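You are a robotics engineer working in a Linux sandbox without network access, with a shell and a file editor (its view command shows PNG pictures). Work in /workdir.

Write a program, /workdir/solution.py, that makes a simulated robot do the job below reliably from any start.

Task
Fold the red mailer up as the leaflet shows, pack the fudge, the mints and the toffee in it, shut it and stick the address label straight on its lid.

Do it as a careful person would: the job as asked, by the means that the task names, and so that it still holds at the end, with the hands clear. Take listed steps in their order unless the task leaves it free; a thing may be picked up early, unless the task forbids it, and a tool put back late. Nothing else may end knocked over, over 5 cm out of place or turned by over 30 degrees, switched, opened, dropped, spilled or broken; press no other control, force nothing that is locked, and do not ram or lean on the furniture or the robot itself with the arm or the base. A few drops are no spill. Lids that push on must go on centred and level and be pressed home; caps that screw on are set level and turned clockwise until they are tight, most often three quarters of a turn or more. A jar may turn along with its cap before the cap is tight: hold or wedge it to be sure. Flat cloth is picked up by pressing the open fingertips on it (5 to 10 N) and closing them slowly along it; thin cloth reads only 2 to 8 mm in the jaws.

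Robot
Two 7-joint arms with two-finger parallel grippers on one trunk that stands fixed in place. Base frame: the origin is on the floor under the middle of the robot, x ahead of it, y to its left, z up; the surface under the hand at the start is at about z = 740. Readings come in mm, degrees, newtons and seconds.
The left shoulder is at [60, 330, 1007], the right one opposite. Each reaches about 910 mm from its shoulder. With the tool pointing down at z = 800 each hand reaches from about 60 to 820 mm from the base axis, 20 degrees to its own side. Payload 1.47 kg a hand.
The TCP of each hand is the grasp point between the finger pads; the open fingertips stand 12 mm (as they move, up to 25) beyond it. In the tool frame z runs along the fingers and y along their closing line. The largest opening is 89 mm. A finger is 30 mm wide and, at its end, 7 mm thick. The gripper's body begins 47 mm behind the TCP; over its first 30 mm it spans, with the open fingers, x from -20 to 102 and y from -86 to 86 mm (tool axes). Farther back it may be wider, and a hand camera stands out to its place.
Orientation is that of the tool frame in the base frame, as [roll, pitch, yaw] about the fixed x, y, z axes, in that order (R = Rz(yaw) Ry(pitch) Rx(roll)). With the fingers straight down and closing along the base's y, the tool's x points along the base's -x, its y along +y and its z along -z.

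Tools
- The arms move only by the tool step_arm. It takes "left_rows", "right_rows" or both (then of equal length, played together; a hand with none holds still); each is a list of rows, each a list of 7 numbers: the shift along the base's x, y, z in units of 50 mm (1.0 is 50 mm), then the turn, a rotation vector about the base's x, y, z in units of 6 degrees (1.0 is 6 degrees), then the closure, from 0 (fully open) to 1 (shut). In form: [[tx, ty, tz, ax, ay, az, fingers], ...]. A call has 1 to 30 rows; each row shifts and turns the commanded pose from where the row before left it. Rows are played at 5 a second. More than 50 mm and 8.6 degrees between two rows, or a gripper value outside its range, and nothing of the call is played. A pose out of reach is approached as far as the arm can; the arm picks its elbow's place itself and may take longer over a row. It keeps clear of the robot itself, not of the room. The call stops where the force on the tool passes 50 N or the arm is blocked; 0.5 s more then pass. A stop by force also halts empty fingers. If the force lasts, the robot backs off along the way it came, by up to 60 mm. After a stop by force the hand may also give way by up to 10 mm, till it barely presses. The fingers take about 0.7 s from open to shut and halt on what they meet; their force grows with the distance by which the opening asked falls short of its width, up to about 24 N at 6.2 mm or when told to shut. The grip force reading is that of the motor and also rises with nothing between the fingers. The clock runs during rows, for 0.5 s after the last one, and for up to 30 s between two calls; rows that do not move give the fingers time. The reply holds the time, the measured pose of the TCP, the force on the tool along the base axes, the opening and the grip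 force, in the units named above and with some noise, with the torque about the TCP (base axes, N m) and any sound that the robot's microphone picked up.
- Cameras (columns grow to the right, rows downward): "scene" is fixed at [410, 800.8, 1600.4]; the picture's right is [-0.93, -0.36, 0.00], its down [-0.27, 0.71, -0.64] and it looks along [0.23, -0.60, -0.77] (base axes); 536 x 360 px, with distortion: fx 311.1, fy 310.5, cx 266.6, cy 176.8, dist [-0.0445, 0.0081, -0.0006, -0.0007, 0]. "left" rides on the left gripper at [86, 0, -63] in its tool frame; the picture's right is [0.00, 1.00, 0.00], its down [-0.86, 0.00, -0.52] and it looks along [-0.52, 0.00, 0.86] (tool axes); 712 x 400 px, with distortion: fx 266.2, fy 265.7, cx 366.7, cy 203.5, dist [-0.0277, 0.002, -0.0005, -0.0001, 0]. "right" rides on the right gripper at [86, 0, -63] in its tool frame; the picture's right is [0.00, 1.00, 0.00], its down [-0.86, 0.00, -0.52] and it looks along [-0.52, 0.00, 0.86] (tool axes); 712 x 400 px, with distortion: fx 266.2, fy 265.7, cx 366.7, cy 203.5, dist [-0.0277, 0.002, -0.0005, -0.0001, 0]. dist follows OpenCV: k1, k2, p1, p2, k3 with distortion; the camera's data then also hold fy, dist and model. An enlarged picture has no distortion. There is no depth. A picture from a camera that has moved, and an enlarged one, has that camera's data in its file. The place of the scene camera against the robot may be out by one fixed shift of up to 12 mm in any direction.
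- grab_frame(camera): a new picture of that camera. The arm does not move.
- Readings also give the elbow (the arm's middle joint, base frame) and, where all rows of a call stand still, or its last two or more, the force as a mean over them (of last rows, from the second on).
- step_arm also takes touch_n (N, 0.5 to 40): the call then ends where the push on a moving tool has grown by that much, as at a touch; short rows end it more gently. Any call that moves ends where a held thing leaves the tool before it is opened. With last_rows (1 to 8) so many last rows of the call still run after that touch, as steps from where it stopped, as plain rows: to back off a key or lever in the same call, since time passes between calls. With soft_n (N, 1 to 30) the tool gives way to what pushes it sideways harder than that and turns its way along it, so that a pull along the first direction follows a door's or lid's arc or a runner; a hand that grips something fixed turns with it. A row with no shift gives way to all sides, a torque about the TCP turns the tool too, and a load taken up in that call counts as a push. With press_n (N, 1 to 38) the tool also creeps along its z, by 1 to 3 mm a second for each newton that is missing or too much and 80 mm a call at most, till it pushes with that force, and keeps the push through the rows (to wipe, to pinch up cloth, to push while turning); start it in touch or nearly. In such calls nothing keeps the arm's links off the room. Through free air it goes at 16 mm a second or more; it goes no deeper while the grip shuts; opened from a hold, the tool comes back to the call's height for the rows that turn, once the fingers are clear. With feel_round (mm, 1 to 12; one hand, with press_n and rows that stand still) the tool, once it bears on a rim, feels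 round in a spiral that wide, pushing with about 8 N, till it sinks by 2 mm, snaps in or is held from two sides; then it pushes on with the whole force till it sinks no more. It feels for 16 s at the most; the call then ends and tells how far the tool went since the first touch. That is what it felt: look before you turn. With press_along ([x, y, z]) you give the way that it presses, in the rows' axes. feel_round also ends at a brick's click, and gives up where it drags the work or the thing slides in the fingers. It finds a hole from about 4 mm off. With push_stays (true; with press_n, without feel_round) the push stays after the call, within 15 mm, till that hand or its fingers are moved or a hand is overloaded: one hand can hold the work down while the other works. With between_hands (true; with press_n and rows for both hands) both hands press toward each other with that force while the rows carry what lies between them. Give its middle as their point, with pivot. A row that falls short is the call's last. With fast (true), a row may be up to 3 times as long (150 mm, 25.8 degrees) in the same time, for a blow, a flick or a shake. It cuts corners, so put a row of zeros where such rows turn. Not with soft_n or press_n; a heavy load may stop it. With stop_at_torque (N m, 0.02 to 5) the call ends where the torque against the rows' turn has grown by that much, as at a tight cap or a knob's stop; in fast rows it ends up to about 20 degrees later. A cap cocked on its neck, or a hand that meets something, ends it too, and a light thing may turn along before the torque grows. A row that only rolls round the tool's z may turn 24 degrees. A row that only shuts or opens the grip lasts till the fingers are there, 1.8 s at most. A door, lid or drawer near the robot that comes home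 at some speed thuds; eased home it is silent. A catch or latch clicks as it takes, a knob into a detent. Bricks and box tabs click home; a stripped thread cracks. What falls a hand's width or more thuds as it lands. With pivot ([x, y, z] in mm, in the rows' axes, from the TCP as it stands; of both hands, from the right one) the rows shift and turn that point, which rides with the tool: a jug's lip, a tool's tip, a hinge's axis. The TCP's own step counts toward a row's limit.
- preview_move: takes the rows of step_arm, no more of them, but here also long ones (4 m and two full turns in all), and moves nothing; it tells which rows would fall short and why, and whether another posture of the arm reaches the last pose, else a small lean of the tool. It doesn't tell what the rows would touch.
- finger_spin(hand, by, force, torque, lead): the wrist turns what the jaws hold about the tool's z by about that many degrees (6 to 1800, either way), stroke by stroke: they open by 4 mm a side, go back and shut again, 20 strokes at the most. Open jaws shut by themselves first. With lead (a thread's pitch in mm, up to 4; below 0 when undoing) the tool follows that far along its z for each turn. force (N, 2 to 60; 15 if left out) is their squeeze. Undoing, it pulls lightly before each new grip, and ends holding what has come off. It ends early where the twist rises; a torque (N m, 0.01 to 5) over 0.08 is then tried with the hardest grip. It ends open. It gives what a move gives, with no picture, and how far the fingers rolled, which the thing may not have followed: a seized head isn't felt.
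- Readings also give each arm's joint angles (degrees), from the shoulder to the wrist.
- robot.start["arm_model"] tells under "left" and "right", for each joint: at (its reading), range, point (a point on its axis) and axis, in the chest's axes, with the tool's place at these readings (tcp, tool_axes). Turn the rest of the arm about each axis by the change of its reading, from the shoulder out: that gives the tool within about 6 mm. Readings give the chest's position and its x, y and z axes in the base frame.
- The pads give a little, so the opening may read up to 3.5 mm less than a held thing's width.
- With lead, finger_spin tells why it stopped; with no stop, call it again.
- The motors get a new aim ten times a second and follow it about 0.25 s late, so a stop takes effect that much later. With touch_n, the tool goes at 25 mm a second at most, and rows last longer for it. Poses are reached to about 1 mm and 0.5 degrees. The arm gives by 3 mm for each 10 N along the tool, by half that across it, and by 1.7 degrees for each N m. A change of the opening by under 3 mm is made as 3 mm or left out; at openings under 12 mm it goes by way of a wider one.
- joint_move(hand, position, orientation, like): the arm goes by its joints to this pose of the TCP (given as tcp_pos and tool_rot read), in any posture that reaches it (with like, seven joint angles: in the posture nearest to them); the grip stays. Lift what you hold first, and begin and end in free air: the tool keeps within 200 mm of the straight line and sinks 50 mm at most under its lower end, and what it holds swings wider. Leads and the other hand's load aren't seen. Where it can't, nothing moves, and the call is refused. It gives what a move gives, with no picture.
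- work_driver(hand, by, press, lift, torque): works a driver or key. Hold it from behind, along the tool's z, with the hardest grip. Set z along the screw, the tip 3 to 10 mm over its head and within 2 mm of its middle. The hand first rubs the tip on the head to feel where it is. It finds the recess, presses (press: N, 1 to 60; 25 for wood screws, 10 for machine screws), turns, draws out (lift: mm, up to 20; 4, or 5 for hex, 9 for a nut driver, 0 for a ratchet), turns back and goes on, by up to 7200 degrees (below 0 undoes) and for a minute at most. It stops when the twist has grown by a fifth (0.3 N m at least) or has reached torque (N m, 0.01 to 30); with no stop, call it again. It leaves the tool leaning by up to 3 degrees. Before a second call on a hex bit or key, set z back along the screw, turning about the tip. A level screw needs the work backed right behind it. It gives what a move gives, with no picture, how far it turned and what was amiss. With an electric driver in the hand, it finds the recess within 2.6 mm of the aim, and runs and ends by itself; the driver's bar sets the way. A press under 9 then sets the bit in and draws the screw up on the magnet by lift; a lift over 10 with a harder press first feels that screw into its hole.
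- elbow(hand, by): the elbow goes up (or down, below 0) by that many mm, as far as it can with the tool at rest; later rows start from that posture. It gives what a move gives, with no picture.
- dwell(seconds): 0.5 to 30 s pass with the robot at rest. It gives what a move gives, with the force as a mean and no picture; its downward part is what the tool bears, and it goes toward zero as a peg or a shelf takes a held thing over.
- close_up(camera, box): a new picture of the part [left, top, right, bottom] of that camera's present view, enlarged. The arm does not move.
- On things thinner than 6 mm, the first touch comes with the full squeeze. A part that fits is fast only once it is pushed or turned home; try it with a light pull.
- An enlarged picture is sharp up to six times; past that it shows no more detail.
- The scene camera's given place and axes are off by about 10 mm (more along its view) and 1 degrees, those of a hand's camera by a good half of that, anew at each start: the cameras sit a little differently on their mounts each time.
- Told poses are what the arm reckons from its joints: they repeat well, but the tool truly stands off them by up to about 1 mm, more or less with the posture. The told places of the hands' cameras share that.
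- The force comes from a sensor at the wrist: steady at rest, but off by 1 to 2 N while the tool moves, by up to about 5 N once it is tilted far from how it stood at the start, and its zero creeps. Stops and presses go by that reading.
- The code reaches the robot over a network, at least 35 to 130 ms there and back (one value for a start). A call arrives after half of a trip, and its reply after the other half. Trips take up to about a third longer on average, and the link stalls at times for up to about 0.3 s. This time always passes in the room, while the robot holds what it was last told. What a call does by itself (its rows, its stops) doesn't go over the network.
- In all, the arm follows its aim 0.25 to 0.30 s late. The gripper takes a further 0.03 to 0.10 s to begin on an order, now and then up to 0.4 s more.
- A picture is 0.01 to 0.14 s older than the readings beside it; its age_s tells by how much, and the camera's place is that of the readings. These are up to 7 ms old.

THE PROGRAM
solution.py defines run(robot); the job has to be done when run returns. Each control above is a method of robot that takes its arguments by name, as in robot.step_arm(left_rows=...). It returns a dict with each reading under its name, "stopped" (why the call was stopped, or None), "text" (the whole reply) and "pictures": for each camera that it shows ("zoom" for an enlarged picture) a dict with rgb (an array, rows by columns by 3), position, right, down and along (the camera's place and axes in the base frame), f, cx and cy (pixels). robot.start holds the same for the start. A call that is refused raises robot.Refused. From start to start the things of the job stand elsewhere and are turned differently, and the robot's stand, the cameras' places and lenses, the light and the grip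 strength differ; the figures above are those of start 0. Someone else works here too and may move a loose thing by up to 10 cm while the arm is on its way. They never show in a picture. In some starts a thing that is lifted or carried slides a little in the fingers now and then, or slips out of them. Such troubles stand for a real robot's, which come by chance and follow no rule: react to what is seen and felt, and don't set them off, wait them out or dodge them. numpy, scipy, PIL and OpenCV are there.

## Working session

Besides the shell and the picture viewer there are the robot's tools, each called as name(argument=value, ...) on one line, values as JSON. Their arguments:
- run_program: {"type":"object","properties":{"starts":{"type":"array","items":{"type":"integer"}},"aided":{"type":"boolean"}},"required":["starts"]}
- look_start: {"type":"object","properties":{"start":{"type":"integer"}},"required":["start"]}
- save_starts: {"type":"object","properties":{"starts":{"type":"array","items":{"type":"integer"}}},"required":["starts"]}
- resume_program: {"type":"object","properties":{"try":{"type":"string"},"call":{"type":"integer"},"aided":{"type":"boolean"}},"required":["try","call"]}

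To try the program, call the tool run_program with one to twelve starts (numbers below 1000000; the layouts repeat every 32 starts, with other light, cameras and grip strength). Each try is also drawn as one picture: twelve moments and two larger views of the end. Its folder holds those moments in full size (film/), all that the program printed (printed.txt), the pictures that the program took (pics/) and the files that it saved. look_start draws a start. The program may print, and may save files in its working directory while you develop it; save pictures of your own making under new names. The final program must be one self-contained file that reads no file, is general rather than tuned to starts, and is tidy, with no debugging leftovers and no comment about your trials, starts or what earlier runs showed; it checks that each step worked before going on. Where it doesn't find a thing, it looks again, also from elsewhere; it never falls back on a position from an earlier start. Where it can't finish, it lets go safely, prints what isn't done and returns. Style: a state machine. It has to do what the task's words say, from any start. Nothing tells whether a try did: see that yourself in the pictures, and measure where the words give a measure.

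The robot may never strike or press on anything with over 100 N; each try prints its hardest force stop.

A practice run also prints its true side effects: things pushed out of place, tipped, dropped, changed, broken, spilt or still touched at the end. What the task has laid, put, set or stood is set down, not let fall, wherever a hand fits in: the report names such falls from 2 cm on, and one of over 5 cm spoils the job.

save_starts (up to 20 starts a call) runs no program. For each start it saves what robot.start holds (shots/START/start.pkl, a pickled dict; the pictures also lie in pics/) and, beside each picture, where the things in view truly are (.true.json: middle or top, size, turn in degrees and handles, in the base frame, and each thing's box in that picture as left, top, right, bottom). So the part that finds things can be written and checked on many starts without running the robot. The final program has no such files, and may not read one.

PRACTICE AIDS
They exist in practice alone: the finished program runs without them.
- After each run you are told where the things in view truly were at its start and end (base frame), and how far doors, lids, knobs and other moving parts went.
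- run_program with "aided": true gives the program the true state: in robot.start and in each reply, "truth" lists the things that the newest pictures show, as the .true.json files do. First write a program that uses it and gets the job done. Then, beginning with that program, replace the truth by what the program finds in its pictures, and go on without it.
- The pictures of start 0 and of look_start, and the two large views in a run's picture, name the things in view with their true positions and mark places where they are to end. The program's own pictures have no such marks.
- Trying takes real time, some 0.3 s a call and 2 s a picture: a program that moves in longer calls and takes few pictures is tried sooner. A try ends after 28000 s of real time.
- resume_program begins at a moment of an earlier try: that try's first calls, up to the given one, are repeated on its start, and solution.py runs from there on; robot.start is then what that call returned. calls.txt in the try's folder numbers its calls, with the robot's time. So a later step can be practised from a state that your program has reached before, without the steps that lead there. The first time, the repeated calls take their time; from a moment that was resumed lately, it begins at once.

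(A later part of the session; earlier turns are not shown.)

```bash
cd /workdir && cat src/d_sight.py src/e_paths.py
```

```text
# ------------------------------------------------------------------ sight

# Ranges of hue, saturation and value.
COLOURS = {
    "red": ((-15, 13), (0.38, 1), (0.15, 1)),
    "fudge": ((14, 33), (0.3, 1), (0.15, 0.97)),
    "toffee": ((35, 58), (0.5, 1), (0.35, 1)),
    "mints": ((152, 200), (0.22, 1), (0.2, 1)),
    "table": ((66, 140), (0.11, 0.55), (0.1, 1)),
    "white": ((-90, 270), (0, 0.17), (0.45, 1)),
    "dark": ((-90, 270), (0, 0.4), (0, 0.33)),
    "sunlit": ((57, 140), (0.05, 0.55), (0.9, 1)),
}
REDNESS, WHITENESS = (1, -1, 0), (0, 0, 1)


class View:
    """A picture of a hand's camera. `mount` corrects the camera's told place (mm) and axes (degrees)."""

    def __init__(self, picture, mount):
        self.picture, self.mount = picture, mount
        self.rgb = np.asarray(picture["rgb"], np.float32)
        self.hsv = cv2.cvtColor(cv2.GaussianBlur(self.rgb, (3, 3), 0.6) / 255, cv2.COLOR_RGB2HSV)
        self.hsv[..., 0] = (self.hsv[..., 0] + 90) % 360 - 90
        self.told = np.array([picture[axis] for axis in ("right", "down", "along")], float).T

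    def position(self):
        return np.asarray(self.picture["position"], float) + self.told @ self.mount[:3]

    def project(self, points):
        picture = self.picture
        rays = (points - self.position()) @ (self.told @ turn(*self.mount[3:]))
        x, y = np.clip(np.moveaxis(rays[..., :2] / np.maximum(rays[..., 2:], 1), -1, 0), -2.2, 2.2)
        k1, k2, p1, p2, k3 = picture.get("dist", np.zeros(5))
        r2 = x * x + y * y
        scale = 1 + r2 * (k1 + r2 * (k2 + r2 * k3))
        return np.stack([picture["cx"] + picture["f"] * (x * scale + 2 * p1 * x * y + p2 * (r2 + 2 * x * x)),
                         picture["cy"] + picture.get("fy", picture["f"])
                         * (y * scale + p1 * (r2 + 2 * y * y) + 2 * p2 * x * y)], -1)

    def mask(self, colour):
        low, high = np.array(COLOURS[colour], float).T
        return cv2.inRange(self.hsv, low, high * 1.001).astype(np.float32) / 255

    def rims(self, faces):
        """The rim of each face in the picture, on the side of the card that the camera sees."""
        position = self.position()
        rims = [face.rim + face.skin * np.sign(face.skin @ (position - face.rim[0])) for face in faces]
        return np.split(self.project(np.vstack(rims)), np.cumsum([len(rim) for rim in rims])[:-1])

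    def silhouette(self, rims):
        image = np.zeros(self.rgb.shape[:2], np.uint8)
        for rim in rims:
            cv2.fillPoly(image, [np.int32(rim * 16)], 1, shift=4)
        return image

    def edges(self, faces, colour, tint, reach):
        """Points of the shape's silhouette, their outward normals and the picture's edge next to each."""
        rims = self.rims(faces)
        inside, pixels = self.silhouette(rims).astype(np.float32), np.vstack(rims)
        tangents = np.vstack([np.roll(rim, -1, 0) - np.roll(rim, 1, 0) for rim in rims])
        normals = tangents[:, ::-1] * [1, -1] / np.maximum(np.linalg.norm(tangents, axis=1), 1e-6)[:, None]
        sides = sample(inside, pixels[:, None] + normals[:, None] * np.array([-3, -1.5, 1.5, 3])[:, None], np.nan)
        outward = sides @ [1, 1, -1, -1]
        chosen = np.flatnonzero(np.abs(outward) > 1.6)
        if not len(chosen):
            return chosen, normals[:0], pixels[:0], np.zeros(0, bool)
        pixels, normals = pixels[chosen], normals[chosen] * np.sign(outward[chosen])[:, None]
        steps = np.arange(-reach - 2, reach + 2.1, 0.5)
        lines = pixels[:, None] + normals[:, None] * steps[:, None]
        level = sample(self.rgb @ np.float32(tint), lines, np.nan)
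        within = sample(self.mask(colour), lines)
        drop = np.nan_to_num(level[:, 2:-6] + level[:, 3:-5] - level[:, 5:-3] - level[:, 6:-2])
        steps = steps[4:-4]
        best = (drop * (within[:, :-8] - within[:, 8:] > 0.5) / (1 + (steps / reach) ** 2)).argmax(1)
        near = np.maximum(drop, 0) ** 2 * (np.abs(steps - steps[best, None]) < 1.1)
        found = (drop[np.arange(len(best)), best] > 25) & (best > 0) & (best < len(steps) - 1)
        return chosen, normals, pixels + normals * (near @ steps / (near.sum(1) + 1e-9))[:, None], found


def sample(image, pixels, beyond=0.0):
    return cv2.remap(image, pixels.astype(np.float32), None, cv2.INTER_LINEAR, borderValue=beyond)


def fit_edges(views, faces_of, state, spreads, colour="red", tint=REDNESS, reaches=(10, 6, 4, 3, 3)):
    """Adjust the named values of a state, each known to about its spread, till the shape's silhouette lies on
    the edges in the views. Also tells how much of the silhouette was met, and how well each value is known."""
    names, spread = list(spreads), np.array(list(spreads.values()), float)
    start = np.array([state[name] for name in names], float)
    values = start.copy()

    def misses(trial):
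        faces = faces_of({**state, **dict(zip(names, trial))})
        return np.concatenate([((np.vstack(view.rims(faces))[chosen] - edge) * normals).sum(1)[found]
                               for view, (chosen, normals, edge, found) in zip(views, edges)])

    for reach in reaches:
        edges = [view.edges(faces_of({**state, **dict(zip(names, values))}), colour, tint, reach) for view in views]
        miss = misses(values)
        slopes = np.array([misses(values + 0.05 * unit) - miss for unit in np.eye(len(names))]).T / 0.05
        change = np.zeros(len(names))
        for _ in range(5):
            weighted = slopes.T / (1 + ((miss + slopes @ change) / (0.25 * reach)) ** 2)
            normal = weighted @ slopes + np.diag(4 / spread ** 2)
            change = -np.linalg.solve(normal, weighted @ miss + 4 * (values - start) / spread ** 2)
        values += change
    met = np.sum(np.abs(misses(values)) < 1.5) / max(30, sum(len(edge[0]) for edge in edges))
    doubt = dict(zip(names, 2 * np.sqrt(np.diag(np.linalg.inv(normal)))))
    return {**state, **dict(zip(names, values))}, met, doubt


class Match:
    """Tells how well a shape covers what has its colour in some views while it leaves the table free."""

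    def __init__(self, views, faces_of, colour, against=("table",)):
        self.views, self.faces_of = views, faces_of
        self.weights = [1.15 * view.mask(colour) - 0.15 - 0.85 * sum(view.mask(other) for other in against)
                        for view in views]

    def __call__(self, state):
        faces = self.faces_of(state)
        return sum(cv2.sumElems(cv2.multiply(weight, view.silhouette(view.rims(faces)), dtype=cv2.CV_32F))[0]
                   for view, weight in zip(self.views, self.weights))

    def share(self, state):
        """The score for each pixel of the shape that is in view, 1 at best."""
        faces = self.faces_of(state)
        return self(state) / max(150, sum(int(view.silhouette(view.rims(faces)).sum()) for view in self.views))

    def climb(self, state, steps, halvings=3):
        """Step the named values up and down, ever more finely, as long as the score grows."""
        best = self(state)
        for scale in 0.5 ** np.arange(halvings + 1):
            for _ in range(12):
                before = best
                for name, step in steps.items():
                    for trial in ({**state, name: state[name] + sign * step * scale} for sign in (1, -1)):
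                        score = self(trial)
                        if score > best:
                            state, best = trial, score
                            break
                if best == before:
                    break
        return state


CELL = 4.0
GRID = np.stack(np.meshgrid(np.arange(180, 1080, CELL), np.arange(-720, 720, CELL), indexing="ij"), -1)


def from_above(views, colours, height=0.0):
    """For each view, a map of where it shows these colours at this height; NaN where it doesn't see."""
    points = np.dstack([GRID, np.full(GRID.shape[:2], TABLE + height)])
    return np.array([sample(sum(view.mask(colour) for colour in colours), view.project(points), np.nan)
                     for view in views])


def agreed(maps):
    """The share of the views of each cell that show the colour there."""
    return np.nansum(maps, 0) / np.maximum(1, np.isfinite(maps).sum(0))


def blobs(mask):
    """The points of each patch of a map, the largest first."""
    count, labels = cv2.connectedComponents(cv2.morphologyEx(np.uint8(mask), cv2.MORPH_OPEN, np.ones((2, 2))))
    return sorted((GRID[labels == k] for k in range(1, count)), key=len, reverse=True)


def find_blank(views):
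    """The flat mailer, from the largest red patch on the table."""
    patches = blobs(agreed(from_above(views, ["red"], CARD)) > 0.45)
    if not patches or len(patches[0]) * CELL ** 2 < 50000:
        return None
    match, flat = Match(views, mailer_faces, "red"), dict.fromkeys(CREASES, 0.0)

    def turned(yaw):
        x, y, _ = Frame(*patches[0].mean(0), yaw).world([0, -62, 0])
        return {**flat, "x": x, "y": y, "yaw": yaw}

    return match.climb(max(map(turned, range(-180, 180, 10)), key=match), {"x": 12, "y": 12, "yaw": 4}, 2)


def fit_mailer(views, state, choices):
    """The mailer near where it was, and how much of its outline the views bear out.

    Each of the choices lists the settings that some creases may have by now.
    """
    match = Match(views, mailer_faces, "red")
    changed = [crease for settings in choices for crease in settings[0]]
    for steps in ({"x": 16, "y": 16, "yaw": 6}, {"x": 4, "y": 4, "yaw": 2, **dict.fromkeys(changed, 8)}):
        for settings in choices:
            state = max(({**state, **setting} for setting in settings), key=match)
        state = match.climb(state, steps, 2)
    spreads = {"x": 8, "y": 8, "yaw": 4, **{crease: 12 if crease in changed else 4 for crease in CREASES}}
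    return fit_edges(views, mailer_faces, state, spreads)[:2]


def calibrate(views, mounts, blank):
    """Find how the cameras truly sit on the hands, from views of the flat mailer from several sides."""
    names = [(hand, k) for hand in HANDS for k in range(6)]

    def faces_of(state):
        for hand, k in names:
            mounts[hand][k] = state[hand, k]
        return mailer_faces(state)

    state = {**blank, **{(hand, k): mounts[hand][k] for hand, k in names}}
    spreads = {"x": 20, "y": 20, "yaw": 5, **{(hand, k): 8 if k < 3 else 1 for hand, k in names}}
    state, met, _ = fit_edges(views, faces_of, state, spreads, reaches=(16, 12, 8, 5, 3, 3, 2))
    faces_of(state)
    return {name: state[name] for name in blank}, met


def find_table_edge(views):
    """The table's near edge as x = a + b y, from views that look back over it."""
    top = agreed(from_above(views, ["table", "sunlit", "red"])).clip(0, 1)
    columns = np.abs(GRID[0, :, 1]) < 330
    rise = np.maximum(0, top[3:] + top[2:-1] - top[1:-2] - top[:-3])[:100, columns]
    xs, ys = GRID[1:101, 0, 0] + CELL / 2, GRID[0, columns, 1]
    lines = np.stack(np.meshgrid(np.arange(xs[0], xs[-1]), np.arange(-0.15, 0.15, 0.004)), -1).reshape(-1, 2)
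    rows = (lines[:, :1] + lines[:, 1:] * ys - xs[0]) / CELL
    cells = np.dstack([np.broadcast_to(np.arange(len(ys)), rows.shape), rows])
    scores = sample(rise.astype(np.float32), cells).mean(1)
    return lines[scores.argmax()] if scores.max() > 0.4 else None


def on_table(edge):
    depth = GRID[..., 0] - edge[0] - edge[1] * GRID[..., 1]
    return (depth > 5) & (depth < 640) & (np.abs(GRID[..., 1]) < 600)


def fit_sweet(views, name, guesses):
    """The best of the guesses at a sweet's place, refined; None if no sweet is to be seen there."""
    match = Match(views, lambda state: block_faces(state, SWEETS[name]), name)
    if not guesses:
        return None
    state = max(({**guess, "yaw": guess["yaw"] + yaw} for guess in guesses for yaw in range(0, 180, 20)), key=match)
    state = match.climb(state, {"x": 6, "y": 6, "yaw": 8})
    return state if match.share(state) > 0.2 else None


def find_sweet(views, name, where):
    """A sweet, from the patches of its colour in the given part of the table."""
    shown = agreed(from_above(views, [name], SWEETS[name][2] - 4))
    patches = [patch for patch in blobs((shown > 0.3) & where)[:3] if len(patch) * CELL ** 2 > 600]
    return fit_sweet(views, name, [dict(zip("xy", patch.mean(0)), yaw=0) for patch in patches])


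def fit_label(views, guess):
    """The label near the guess, with its v pointing away from the robot; None if it isn't there."""
    match = Match(views, label_faces, "white", against=("table", "dark"))
    match.weights = [cv2.morphologyEx(weight, cv2.MORPH_CLOSE, np.ones((5, 5))) for weight in match.weights]
    state = max(({**guess, "yaw": guess["yaw"] + yaw} for yaw in range(0, 180, 20)), key=match)
    state = match.climb(state, {"x": 8, "y": 8, "yaw": 8}, 2)
    state, met, _ = fit_edges(views, label_faces, state, {"x": 8, "y": 8, "yaw": 8, "z": 2}, "white", WHITENESS,
                              (5, 3, 3))
    state["yaw"] = wrap(state["yaw"] + 90, 180) - 90
    return state if met > 0.35 and match.share(state) > 0.5 else None


def find_label(views, where):
    """The label, which lies on a dark stand."""
    white = agreed(from_above(views, ["white"], LABEL_HEIGHT))
    dark = agreed(from_above(views, ["dark"], 20)) * where
    score = (cv2.blur(white, (15, 15)) - cv2.blur(white, (41, 41))) * np.minimum(0.15, cv2.blur(dark, (31, 31)))
    x, y = GRID.reshape(-1, 2)[(score * where).argmax()]
    return fit_label(views, {"x": x, "y": y, "z": LABEL_HEIGHT, "yaw": -90})


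def find_easel(views, blank, where):
    """The corners of the largest patch, other than the mailer, in which hardly a view shows the table."""
    free = np.uint8(agreed(from_above(views, ["table", "sunlit", "mints", "toffee"])) > 0.3)
    for face in mailer_faces(blank):
        cv2.fillPoly(free, [np.int32((face.rim[:, 1::-1] - GRID[0, 0, ::-1]) / CELL + 0.5)], 1)
    patches = blobs(cv2.morphologyEx(np.uint8(where & (free == 0)), cv2.MORPH_OPEN, np.ones((9, 9))))
    if not patches or len(patches[0]) * CELL ** 2 < 20000:
        return None
    return cv2.convexHull(np.float32(patches[0]))[:, 0]
# ------------------------------------------------------------------ hand paths, in the mailer's frame

SURVEY = [at(230, 380, 340, tool(-90, 0, -10), OPEN), at(230, 450, 320, tool(180), OPEN),
          at(200, 520, 300, tool(90), OPEN)]
SEARCH = [at(330, 600, 330, tool(-90, 0, -25), OPEN), at(380, 430, 340, tool(90), OPEN)]
REST = at(280, 400, 320, tool(0), OPEN)
WATCH = at(190, 0, 210, tool(0, 20), OPEN)
WATCH_HIGH = at(210, 0, 290, tool(0, 25), OPEN)
OVERHANG = -70.0
DRAGGER = at(90, 0, 10, tool(0, 8))
FINGER = np.array([[i * x, j * y, z] for x, y, z in [(15, 6.5, 0), (15, 6.5, -25), (9, 13, -8.5), (9, 13, -25)]
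                   for i in (1, -1) for j in (1, -1)])


def against(point, normal, axes):
    """Shut fingers that just touch the card whose middle plane has this point and outward normal."""
    normal = np.array(normal, float)
    return Pose(point + normal * (CARD / 2 - (FINGER @ axes.T @ normal).min()), axes, 0.0)


def seesaw(edge, tilt):
    """Open fingers astride the table's edge; tilting them down on the overhang lifts the lid."""
    return swung(at(50, edge + 7, 0, tool(180), 86), np.array([0, edge, 0]), turn(x=tilt))


LIFTER = tool(90, 45)
UNDER_LID = [at(150, 215, 170, LIFTER), at(120, 222, 108, LIFTER), at(70, 222, 62, LIFTER)]
LID_ARC = [at(70, v, z, LIFTER) for v, z in
           ((196, 114), (156, 142), (108, 157), (68, 160), (34, 155), (8, 148), (-17, 138))]
BESIDE_LID = at(175, 196, 114, LIFTER)
ON_SIDE_PANEL = [at(190, 0, 70, tool(-90, 25)), at(190, 0, 10, tool(-90, 25))]
ON_FLOOR = [at(u, v, z, tool(-90, 15, -10)) for u, v, z in ((60, -15, 90), (45, -5, 20), (45, 21, 11))]


def on_wall(end, angle, radius):
    """The point of the outer face of the front (end -1) or back (end 1) wall, folded by this angle."""
    return np.array([0, end * (59 + radius * cosd(angle) + 1.4 * sind(angle)),
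                     1.4 + radius * sind(angle) - 1.4 * cosd(angle)])


def overfold(end, angle, radius=50):
    """Fingertips on a wall that is folded past upright; beyond 160 degrees they go straight down."""
    u, behind, camera = (40, 13.5, 90) if end > 0 else (45, 5, 0)
    tip = on_wall(end, min(angle, 160), radius) + [u, end * behind, 1 - 0.85 * max(0, angle - 160)]
    return Pose(tip, tool(camera), 0.0)


def overfold_angle(end, tip):
    """How far a wall is folded when the fingertips on it are here."""
    return 180 - math.degrees(math.atan2(tip[2] - 3.9, 59 - end * tip[1] + (13.5 if end > 0 else 5)))


BACK_WALL_DOWN = LID_ARC + [at(40, 47, 46, tool(90))]
BACK_WALL_FREE = [overfold(1, angle, 54) for angle in (150, 135, 120, 105)] + [
    at(u, v, z, tool(90)) for u, v, z in ((60, 110, 60), (120, 125, 130), (200, 110, 150))]


def on_front(angle, radius, past, squeeze):
    """Shut fingers that reach `past` beyond a point of the front wall; they straighten as the wall rises."""
    lean, camera = ramp(angle, [65, 100], [25, 0]), ramp(angle, [70, 120], [90, 0])
    along, ahead = np.array([0, -sind(lean), cosd(lean)]), np.array([0, cosd(lean), sind(lean)])
    thickness = 15 * sind(camera) + 6.5 * cosd(camera)
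    return Pose(on_wall(-1, angle, radius) + [45, 0, 0] - past * along - (thickness - squeeze) * ahead,
                tool(camera, 0, -lean), 0.0)


TO_FRONT = [shifted(on_front(0, 58, 15, -10), 30, -15, 100), on_front(0, 58, 15, -10)]
SCOOP = [on_front(angle, 58, 15, ramp(angle, [0, 4, 25, 45], [4, 7, 7, 4]))
         for angle in (0, 4, 8, 12, 20, 30, 40, 50, 60)]
FRONT_WALL_UP = [on_front(angle, ramp(angle, [65, 110], [43, 50]), 0, 0) for angle in range(70, 131, 10)]
FRONT_WALL_FREE = [overfold(-1, angle) for angle in (150, 135, 120, 105, 90)] + [
    at(45, -90, 60, tool(0)), at(90, -90, 120, tool(0))]
ASTRIDE_FRONT = [at(80, -63, 110, tool(0, 20), 36), at(50, -61, 21, tool(0, 20), 36)]
GRIP_FRONT = at(50, -59, 20, tool(0, 20))


def on_ear(end, angle):
    """Shut fingers behind the front (end -1) or back (end 1) ear, folded by this angle."""
    if end > 0:
        axes = tool(-90, ramp(angle, [40, 90, 130, 170], [52, 32, 16, 8]),
                    ramp(angle, [60, 100, 170], [-10, -15, -23]))
        radius, z = ramp(angle, [0, 60, 120], [42, 36, 34]), ramp(angle, [40, 110], [13, 15])
    else:
        axes, radius, z = tool(-90, ramp(angle, [60, 130], [20, 10])), 36, 12
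    c, s = cosd(angle), sind(angle)
    return against([99.8 + radius * c, end * (60 - radius * s), z], [s, end * c, 0], axes)


def ear_fold(end):
    """The way to an ear, its fold far past square so that it stays square, and the way off it."""
    first, last = on_ear(end, -55 if end > 0 else -62), on_ear(end, 80)
    approach = [shifted(first, 45, 5, 110), shifted(first, 20, 5, 15)] if end > 0 else [shifted(first, 20, 0, 75)]
    return (approach + [first], [on_ear(end, angle) for angle in (*range(-30, 170, 15), 176)],
            [on_ear(end, angle) for angle in (160, 140, 120, 100, 80)]
            + [shifted(last, 25, 0, 10), shifted(last, 45, -30 if end > 0 else 0, 85)])


def wing_fold():
    """The same for a wing of the upright lid."""
    def on_wing(angle):
        return shifted(on_ear(1, angle), -8.3, -1, 105)

    first, last = on_wing(-35), on_wing(75)
    return ([shifted(first, 45, 5, 20), first],
            [on_wing(angle) for angle in (*range(-20, 170, 15), 176)],
            [on_wing(angle) for angle in (160, 140, 120, 100, 75)] + [shifted(last, 25), shifted(last, 60, -20, 20)])


SQUARE_BACK = [at(u, v, z, tool(-90, 30)) for u, v, z in
               ((190, 100, 135), (125, 100, 135), (125, 50, 135), (125, 95, 135), (190, 90, 135))]


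def under_side(angle):
    """Shut fingers under the far end of a side panel that is raised by this angle."""
    c, s = cosd(angle), sind(angle)
    below = ramp(angle, [45, 90], [9, 12])
    return at(103.2 + 106 * c + below * s, -15, 1.4 + 106 * s - below * c, tool(-90, ramp(angle, [45, 90], [45, 8])))


def roll(u, z):
    """The inner finger's edge at u, z; the outer finger stays outside the wall."""
    return at(u + 31, -12, z, tool(-90, 0, -6), 62)


def astride_side(u, z, gap, v=22):
    return at(u, v, z, tool(-90, 0, -40), gap)


TO_SIDE = [shifted(under_side(10), 50, 0, 50), shifted(under_side(10), 35, 0, -1)]
UNDER_SIDE = [shifted(under_side(10), z=-1), under_side(15), under_side(25)]
SIDE_UP = [under_side(angle) for angle in (35, 45, 55, 65, 75, 85, 90)] + [roll(112, 106)]
SIDE_OVER = [roll(u, z) for u, z in ((100, 105), (85, 101), (72, 92), (62, 80), (56, 66), (54, 45))] + [
    astride_side(86, 30, 62)]
SIDE_IN = [astride_side(90, 31, 45), astride_side(96, 32, 28), astride_side(99.8, 33, 15)]
OFF_SIDE = [astride_side(99.8, 30, 26), astride_side(99.8, 80, 26, -20), at(110, -40, 130, tool(-90, 0, -10), 26)]

PACKER = tool(-90, 0, -10)
SPREAD = [at(0, 3, z, PACKER, gap) for z, gap in ((90, 0), (15, 0), (15, 14), (9, 30), (9, 46), (9, 62), (9, 50), (100, 50))]
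ASTRIDE_FLAP = [at(35, 59, 255, tool(0, 20), 50), at(10, 59, 183, tool(0, 20), 50)]
BACKSTOP = [at(u, v, z, tool(90, 42, 25), 50) for u, v, z in ((190, 100, 120), (50, 100, 45), (10, 79, 36))]


def flap_crease(lid):
    return np.array([0, 59 - 114.3 * sind(lid), 59.7 + 114.3 * cosd(lid)])


def kink(lid, flap, down=2):
    """The pinched flap, turned about its crease."""
    rotation = turn(x=lid + flap)
    return Pose(flap_crease(lid) + rotation @ [10, 0, 9] - [0, 0, down], rotation @ tool(0, 20), 0.0)


def on_flap(lid, flap):
    """Shut fingers on the flap's edge and, once it points down, on its outer face."""
    angle = lid + flap
    along, normal = np.array([0, -sind(angle), cosd(angle)]), np.array([0, cosd(angle), sind(angle)])
    spot = 51.4 * along + [0, 4.4, -0.9] if angle < 90 else 32 * along + [0, -15, 1.1]
    return Pose(flap_crease(lid) + CARD / 2 * normal + spot, tool(90, 10), 0.0)


def tuck(lid=0, flap=10):
    """The flap is creased and led behind the front wall; the finger backs off before it rises."""
    turns = [(lid, angle) for angle in (flap, 20, 30, 45, 60, 75, 88) if flap <= angle < 90 - lid] or [(lid, flap)]
    turns += [pair for pair in ((15, 92), (30, 95), (45, 100), (52, 108), (55, 116), (59, 119), (63, 120), (67, 121),
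                                (71, 122), (73, 123)) if pair[0] > lid]
    way = [on_flap(*pair) for pair in turns]
    return [shifted(way[0], z=20)] + way + [shifted(way[-1], v=-21)]


OFF_FLAP = [shifted(tuck()[-1], v=-15), shifted(tuck()[-1], v=-15, z=70), at(0, -25, 135, tool(90, 10))]
ON_LID = [at(0, -30, 100, tool(90, 10)), at(0, -35, 52, tool(90, 10))]
LID_TOP, LABEL_SPOT = 59.5, 20.0
OVER_LABEL = at(0, -10, 190, tool(-90, 0, -20), OPEN)
SMOOTHER = tool(90, 25, 10)


def label_pick(axes):
    """In the label's frame: the open jaws go round its free end and shut so that it bends at its first fold."""
    fold = np.array([0, -15.3, LABEL_HEIGHT])
    pinch = fold + 15 * np.array([0, -cosd(45), sind(45)])
    return [at(0, -75, 130, axes, 26), at(0, -65, LABEL_HEIGHT + 0.5, axes, 26),
            at(0, -33, LABEL_HEIGHT + 0.5, axes, 26), Pose(pinch, axes, 0.0)]


def label_lay(axes, side):
    """The hanging label meets the lid with its far end and is laid down towards the front."""
    return [at(LABEL_SPOT * side, v, LID_TOP + z, axes) for v, z in
            ((-2, 90), (-2, 64), (-8, 52), (-17, 38), (-24, 24), (-28, 14))]
```

```bash
cd /workdir && cat src/f_plan.py; sed -n 1,280p src/g_job.py
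```

```text
# ------------------------------------------------------------------ room on the table

def hand_points(gap):
    """Points on the outside of fingers, gripper, camera and wrist, in the tool's axes from the fingertips."""
    half, reach, gaps = gap / 2, finger_reach(gap), [0, 30, 60, OPEN]
    knuckle = np.array([13, half + 15, -44])
    elbow = np.array([13, ramp(gap, gaps, [54, 67, 80, 89]), ramp(gap, gaps, [-43, -50, -60, -72]) - reach])
    both = [(15, half, 0), (15, half + 7, 0), (9, half + 13, -10), knuckle, (knuckle + elbow) / 2, elbow,
            (31, 52, -75), (31, 52, -140)] + [(x, y, z) for x, y in ((48, 20), (20, 48)) for z in (-190, -250, -310)]
    one = [(-60, 21, -105), (-60, 21, -150), (75, 20, -90), (100, 20, -88), (116, 20, -118)]
    points = np.array(both + [(-x, y, z) for x, y, z in both] + one, float)
    return np.vstack([points, points * [1, -1, 1]])


def swept(poses):
    """Points on the hand all along its way."""
    return np.vstack([pose.tip + hand_points(pose.gap) @ pose.axes.T for pose in densely(poses, 20, 10)])


class Obstacle:
    """A thing with a convex footprint, which may lean away from the robot."""

    def __init__(self, corners, height, lean=0.0):
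        self.corners, self.height, self.lean = cv2.convexHull(np.float32(corners))[:, 0], height, lean
        sides = np.roll(self.corners, -1, 0) - self.corners
        self.normals = sides[:, ::-1] * [1, -1] / np.linalg.norm(sides, axis=1)[:, None]

    def distances(self, points):
        z = points[..., 2] - TABLE
        flat = points[..., :2] - self.lean * z[..., None] * [1, 0]
        return np.maximum((flat @ self.normals.T - (self.corners * self.normals).sum(1)).max(-1), z - self.height)


def block(state, size):
    return Obstacle(block_faces(state, size)[0].rim[:, :2], size[2])


def room(points, obstacles):
    """How far the points keep from the obstacles."""
    return min((float(obstacle.distances(points).min()) for obstacle in obstacles), default=999.0)


def pinch(clearance, enough=25):
    """A cost that grows as the clearance gets scarce."""
    return max(0.0, enough - clearance) ** 2


def square(x, y):
    return Frame(x, y, -90)


def frames_along(route, step=15, twist=4):
    frames = [route[0]]
    for a, b in zip(route, route[1:]):
        shift, angle = a.offset(b)
        count = math.ceil(max(shift / step, angle / twist))
        frames += [Frame(a.x + (b.x - a.x) * t, a.y + (b.y - a.y) * t, a.yaw + wrap(b.yaw - a.yaw) * t)
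                   for t in np.arange(1, count + 1) / max(count, 1)]
    return frames


def mailer_swept(state, route):
    """Points on the mailer all along its way over the table."""
    rim = frame_of(state).local(np.vstack([face.rim[::3] for face in mailer_faces(state)]))
    return np.vstack([frame.world(rim) for frame in frames_along(route)])


def joined(*ways):
    return [pose for way in ways for pose in way]


# What one hand sweeps at the table's edge, and what either hand sweeps later on, in the mailer's frame.
LID_WORK = swept([WATCH] + UNDER_LID + LID_ARC[:1] + [BESIDE_LID] + BACK_WALL_DOWN + BACK_WALL_FREE)
BOX_WORK = np.vstack([swept([WATCH] + way) for way in (
    joined(*ear_fold(1), *ear_fold(-1), SQUARE_BACK), TO_SIDE + UNDER_SIDE + SIDE_UP, joined(*wing_fold()))])


def work_points(frame, points, hands=HANDS):
    return np.vstack([frame.world(points * [SIDE[hand], 1, 1]) for hand in hands])


def work_places(edge, fixed):
    """Where the walls are raised, with the front wall over the table's edge, and where the rest is done."""
    flat = np.vstack([face.rim[::2] for face in mailer_faces({"x": 0, "y": 0, "yaw": 0})]) - [0, 0, TABLE]
    lateral = np.arange(-110, 111, 10.0)

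    def first_cost(frame):
        lid = max(room(work_points(frame, LID_WORK, [hand]), fixed) for hand in HANDS)
        return pinch(room(frame.world(flat), fixed)) + pinch(lid) + (frame.y / 8) ** 2

    first = min((square(edge[0] + edge[1] * y - OVERHANG, y) for y in lateral), key=first_cost)

    def second_cost(frame):
        cramped = pinch(frame.x - abs(frame.y), 415) / 16 + (frame.y / 10) ** 2
        shift = frame.offset(first)[0]
        return pinch(room(work_points(frame, BOX_WORK), fixed)) + cramped + 40 * (shift > 1) + shift / 10

    return first, min((square(x, y) for x in np.arange(first.x, max(first.x, 470) + 1, 15) for y in lateral),
                      key=second_cost)


def drag_route(state, goal, edge, fixed, loose):
    """Shift, turn, shift: the way of the mailer that keeps best off the other things and on the table."""
    start = frame_of(state)
    angle = start.offset(goal)[1]
    routes = [[start, goal]] * (angle <= 45) + [
        [start, Frame(*(spot - Frame(0, 0, start.yaw).world([0, 40, 0]))[:2], start.yaw),
         Frame(*(spot - Frame(0, 0, goal.yaw).world([0, 40, 0]))[:2], goal.yaw), goal]
        for spot in [start.world([0, 40, 0])] + [np.array([edge[0] + x, y, 0]) for x in range(120, 281, 40)
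                                                 for y in range(-160, 161, 40)]]

    def cost(route):
        points = mailer_swept(state, route)
        nearest = min(frame.world([(0, -10, 0), (0, 55, 0)])[:, 0].min() for frame in frames_along(route))
        return (3 * pinch(room(points, fixed)) + sum(60 * (room(points, [thing]) < 8) for thing in loose)
                + pinch(nearest - edge[0], 55) + pinch(points[:, 0].min(), 170)
                + sum(a.offset(b)[0] for a, b in zip(route, route[1:])) / 5)

    return min(routes, key=cost)


def stretch(state):
    """How far a thing lies from the nearer shoulder."""
    return math.hypot(state["x"] - 60, abs(state["y"]) - 330)


def slide_way(state, goal):
    """Shut fingers on top of a sweet take it along."""
    axes = tool(math.copysign(90, state["y"]), -ramp(stretch(state), [600, 830], [0, 35]))
    return [Pose(np.array([spot["x"], spot["y"], TABLE + z]), axes, 0.0)
            for spot, z in ((state, 110), (state, 22), (goal, 22), (goal, 110))]


def grasps(state, size):
    """The ways to take a sweet by its narrow sides, from either end."""
    return [Frame(state["x"], state["y"], state["yaw"] + quarter).place(
        [at(0, 0, z, PACKER, size[1] + 22) for z in (120, 30, 5.5)]) for quarter in (-90, 90)]


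def parking_place(state, size, busy, others, tall, edge):
    """The nearest place to slide a sweet to where it is clear of the busy points and can be gripped."""
    busy, rim = busy[busy[:, 2] < TABLE + size[2] + 20], outline([(size[0] / 2, -size[1] / 2), size[:2] / 2])
    rim = frame_of(state).world(np.c_[rim, np.zeros(len(rim))])
    least = min(5, room(rim, others + tall))

    def cost(goal):
        shift = np.array([goal["x"] - state["x"], goal["y"] - state["y"], 0])
        path = np.vstack([rim + shift * t for t in np.linspace(0, 1, 8)])
        return (3 * pinch(room(path, others + tall), least) + pinch(room(busy, [block(goal, size)]), 18)
                + pinch(max(room(swept(way), others + tall) for way in grasps(goal, size)), 15)
                + pinch(room(swept(slide_way(state, goal)), tall), 10) + np.linalg.norm(shift) / 10
                + pinch(goal["x"] - edge[0], 50) + pinch(530 - abs(goal["y"]), 0) + pinch(620 - stretch(goal), 0))

    return min(({**state, "x": state["x"] + far * cosd(way), "y": state["y"] + far * sind(way)}
                for far in (25, 50, 80, 110, 150, 200, 250) for way in range(0, 360, 30)), key=cost)


# ------------------------------------------------------------------ the job

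def either(crease, low, high):
    """The settings that a crease may have."""
    return [{crease: float(angle)} for angle in range(low, high + 1, 10)]


class Cell:
    """What is known about the things on the table, and the looks and small moves that all steps share."""

    def __init__(self, robot):
        self.robot, self.hands = robot, Hands(robot)
        self.mounts = {hand: np.zeros(6) for hand in HANDS}
        self.box = self.edge = self.easel = self.label = None
        self.sweets, self.packed, self.unsure = {}, [], []

    # ---- what is where

    @property
    def frame(self):
        return frame_of(self.box)

    def of(self, hand, poses):
        """Poses of the mailer's frame for this hand."""
        return self.frame.place(poses, SIDE[hand])

    def edge_v(self):
        """Where the table's edge runs in the mailer's frame."""
        return self.edge[0] + self.edge[1] * self.box["y"] - self.box["x"]

    def fixed(self):
        return ([Obstacle(self.easel, 275, 0.25)] if self.easel is not None else []) + (
            [block(self.label, STAND)] if self.label else [])

    def loose(self, but=None):
        return [block(state, SWEETS[name]) for name, state in self.sweets.items() if name not in self.packed + [but]]

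    def panels(self):
        return [Obstacle(np.vstack([face.rim + 2 * face.skin, face.rim - 2 * face.skin])[:, :2],
                         face.rim[:, 2].max() - TABLE) for face in mailer_faces(self.box)]

    def near(self, state, reach=170):
        return np.hypot(GRID[..., 0] - state["x"], GRID[..., 1] - state["y"]) < reach

    def open_table(self):
        where = on_table(self.edge)
        if self.easel is not None:
            where &= Obstacle(self.easel, 275).distances(np.dstack([GRID, np.zeros(GRID.shape[:2])])) > 10
        return where

    # ---- looking

    def view(self, hand):
        return View(self.robot.grab_frame(camera=hand)["pictures"][hand], self.mounts[hand])

    def look(self, poses, high=130):
        self.hands.bring({hand: [pose] for hand, pose in poses.items()}, high)
        return [self.view(hand) for hand in poses]

    def look_round(self, poses):
        return [view for pose in poses for view in self.look({hand: ROOM.place(pose, SIDE[hand]) for hand in HANDS}, 290)]

    def watch(self, hands=HANDS):
        """Look at the mailer again: it may have been moved, and the creases that were worked on have changed."""
        for pose in (WATCH, WATCH_HIGH, None):
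            if pose:
                middle = square(*self.frame.world([0, 40, 0])[:2] - [40, 0])
                views = self.look({hand: middle.place(pose, SIDE[hand]) for hand in hands})
            elif hands == HANDS:
                views = self.look_round(SURVEY[1:])
            box, met = fit_mailer(views, self.box, self.unsure)
            if met > 0.45:
                moved, self.box = self.frame.offset(frame_of(box))[0], box
                if moved < 60 or not pose:
                    self.unsure = []
                    return
        raise Trouble("the mailer isn't where it was")

    def find_things(self, views):
        where = self.open_table()
        for name in SWEETS:
            found = name not in self.packed and find_sweet(views, name, where)
            if found:
                self.sweets[name] = found
        self.label = find_label(views, where) or self.label
        return self.label and len(self.sweets) == len(SWEETS)

    def hover(self, find, state, plan):
        """Look at a thing from where its plan starts, till it is found to lie where the plan expects it."""
        for _ in range(4):
            hand, poses = plan(state)
            self.hands.bring({hand: poses}, 270)
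            seen = find([self.view(hand)], self.near(state) & self.open_table())
            if not seen:
                seen = find(self.look_round(SURVEY + SEARCH), self.open_table())
                if not seen:
                    break
            elif math.hypot(seen["x"] - state["x"], seen["y"] - state["y"]) < 25:
                return seen, hand
            state = seen
        raise Trouble("a thing isn't to be found")

    # ---- choosing

    def rating(self, hand, poses, obstacles):
        return min(self.hands.ease(hand, poses), room(swept(poses), obstacles))

    def worker(self, work, support=None):
        """The hand that has more room for this work while the other one gives that support."""
        def rated(hand):
            ratings = [self.rating(hand, self.of(hand, work), self.fixed())]
            if support:
                ratings.append(self.rating(OTHER[hand], self.of(OTHER[hand], support), self.fixed()))
            return sorted(ratings)

        return max((RIGHT, LEFT), key=rated)

    # ---- small moves

    def follow(self, hand, poses, **options):
        return self.hands.move({hand: self.of(hand, poses)}, **options)

    def start(self, hand, poses, then=(), high=130):
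        """Go to the first of the poses and on through the others, in a posture that also suits what follows."""
        self.hands.bring({hand: self.of(hand, [*poses, *then])}, high)
        if poses[1:]:
            self.follow(hand, poses[1:])

    def lift(self, hand, height=60):
        self.hands.move({hand: self.hands.by(hand, z=height)})

    def drag(self, ways, force):
        """Press the fingertips on what lies under them and take it along; then make up for the arms' give."""
        hands = self.hands
        hands.move({hand: hands.by(hand, z=-12) for hand in ways}, step=4, touch_n=2)
        pressing = {"press_n": force, "press_along": [0, 0, -1]}
        hands.move({hand: hands.aim[hand] for hand in ways}, wait=5, **pressing)

        def level(hand, pose):
            return shifted(pose, z=hands.aim[hand].tip[2] - pose.tip[2])

        hands.move({hand: [level(hand, pose) for pose in way] for hand, way in ways.items()},
                   step=12, twist=3, wait=1, **pressing)
        lags = {hand: np.clip(way[-1].tip - hands.measured(hand).tip, -6, 6)[:2] for hand, way in ways.items()}
        hands.move({hand: level(hand, shifted(way[-1], *lags[hand])) for hand, way in ways.items()}, wait=1, **pressing)
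        hands.move({hand: hands.by(hand, z=60) for hand in ways})

    def overfold(self, hand, end, first, target):
        """Fold a wall down by steps till it is so far over that it will spring back to upright."""
        angle = first
        for _ in range(9):
            self.follow(hand, [overfold(end, angle)], step=4, wait=1)
            reached = overfold_angle(end, self.frame.local(self.hands.measured(hand).tip))
            if reached > target - 1 or self.hands.force(hand)[2] > 34:
                return
            angle += min(12, 1.3 * (target - reached))

    def grip(self, hand, astride, shut, high):
        """Take hold of an upright panel."""
        self.start(hand, astride, high=high)
        self.follow(hand, [shut], step=1, wait=3)
        if not 1 < self.hands.gap(hand) < 9:
            raise Trouble("the fingers haven't got the card")

    def fold(self, hand, approach, fold, leave):
        self.start(hand, approach, fold + leave)
        self.follow(hand, fold, step=12, wait=2)
        self.follow(hand, leave, step=20)

    def sweet_finder(self, name):
        return lambda views, where: find_sweet(views, name, where)

    def slide_aside(self, name, busy):
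        """Slide a sweet to where it is out of the way and can be gripped."""
        size = SWEETS[name]

        def way(state):
            goal = parking_place(state, size, busy, self.loose(name) + self.panels(), self.fixed(), self.edge)
            return slide_way(state, goal), goal

        def plan(state):
            poses = way(state)[0]
            return (LEFT if state["y"] > self.box["y"] else RIGHT), [shifted(poses[0], gap=OPEN)] + poses

        state, hand = self.hover(self.sweet_finder(name), self.sweets[name], plan)
        poses, goal = way(state)
        self.hands.move({hand: [poses[0], shifted(poses[1], z=4)]})
        self.drag({hand: poses[2:3]}, 4)
        self.hands.move({hand: shifted(poses[3], gap=OPEN)}, wait=1)
        self.sweets[name] = find_sweet([self.view(hand)], name, self.near(goal, 260) & self.open_table()) or goal

    def retreat(self):
        """Let go of the card and draw both hands back along their fingers, then up."""
        hands = self.hands
        for hand in HANDS:
            hands.resync(hand)
            pose = hands.aim[hand]
            if pose.tip[2] < TABLE + 200:
                if pose.gap < 1 < hands.gap(hand) < 15:
                    hands.jaws(hand, 26)
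                hands.move({hand: hands.by(hand, *(-70 * pose.axes[:, 2]))}, step=20)


class Job(Cell):
    """A state machine. `decide` checks what has been achieved and names the step that is due."""

    def __init__(self, robot):
        super().__init__(robot)
        self.places, self.labelled = None, False
        self.done, self.visits = set(), Counter()

    def run(self):
        state = self.decide
        while state:
            try:
                state = state()
            except (Trouble, self.robot.Refused) as trouble:
                print(f"{state.__name__}: {trouble}")
                self.visits["trouble"] += 1
                state = self.recover if self.visits["trouble"] < 12 else None
        self.finish()

    def goals(self):
        """What is to be done, in its order: the words for it, whether it holds, and the step towards it."""
        def folded(part, least):
            return all(self.box[crease] > least for crease in CREASES if crease.endswith(part))

        return (("find the things", lambda: self.places, self.survey),
                ("raise the back wall", lambda: folded("back", 76), self.raise_back),
                ("raise the front wall", lambda: folded("front", 76), self.raise_front),
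                ("fold the ears", lambda: folded("ear", 40), self.fold_ears),
                ("fold the side walls", lambda: folded("outer", 80), self.fold_side),
                ("pack the sweets", lambda: len(self.packed) == len(SWEETS), self.pack),
                ("fold the wings", lambda: folded("wing", 70), self.fold_wing),
                ("shut the lid", lambda: folded("lid", 85), self.shut_lid),
                ("stick on the label", lambda: self.labelled, self.stick_label))

    def decide(self):
        for goal, holds, step in self.goals():
            if goal not in self.done and not holds():
                self.visits[goal] += 1
                return step if self.visits[goal] <= 9 else None
            self.done.add(goal)
        return None

    def check(self):
        self.watch()
        return self.decide

    def recover(self):
        self.retreat()
        return self.check if self.places else self.decide

    def finish(self):
        try:
            self.retreat()
            self.hands.bring({hand: [ROOM.place(REST, SIDE[hand])] for hand in HANDS}, 270)
        except (Trouble, self.robot.Refused) as trouble:
            print(f"finish: {trouble}")
        left = [goal for goal, _, _ in self.goals() if goal not in self.done]
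        print("Not done: " + ", ".join(left) if left else "The mailer is packed, shut and labelled.")

    # ---- getting ready

    def survey(self):
        views = self.look_round(SURVEY)
        if find_blank(views) is None:
            views += self.look_round(SEARCH)
        blank = find_blank(views)
        if blank is None:
            raise Trouble("no flat mailer is to be seen")
        self.box, met = calibrate(views, self.mounts, blank)
        self.edge = find_table_edge(views[4:])
        if met < 0.4 or self.edge is None:
            raise Trouble("the mailer or the table's edge can't be made out")
        self.easel = find_easel(views, self.box, on_table(self.edge))
        if not self.find_things(views) and not self.find_things(views + self.look_round(SEARCH)):
            raise Trouble("a sweet or the label isn't to be seen")
        self.places = work_places(self.edge, self.fixed())
        return self.decide
```

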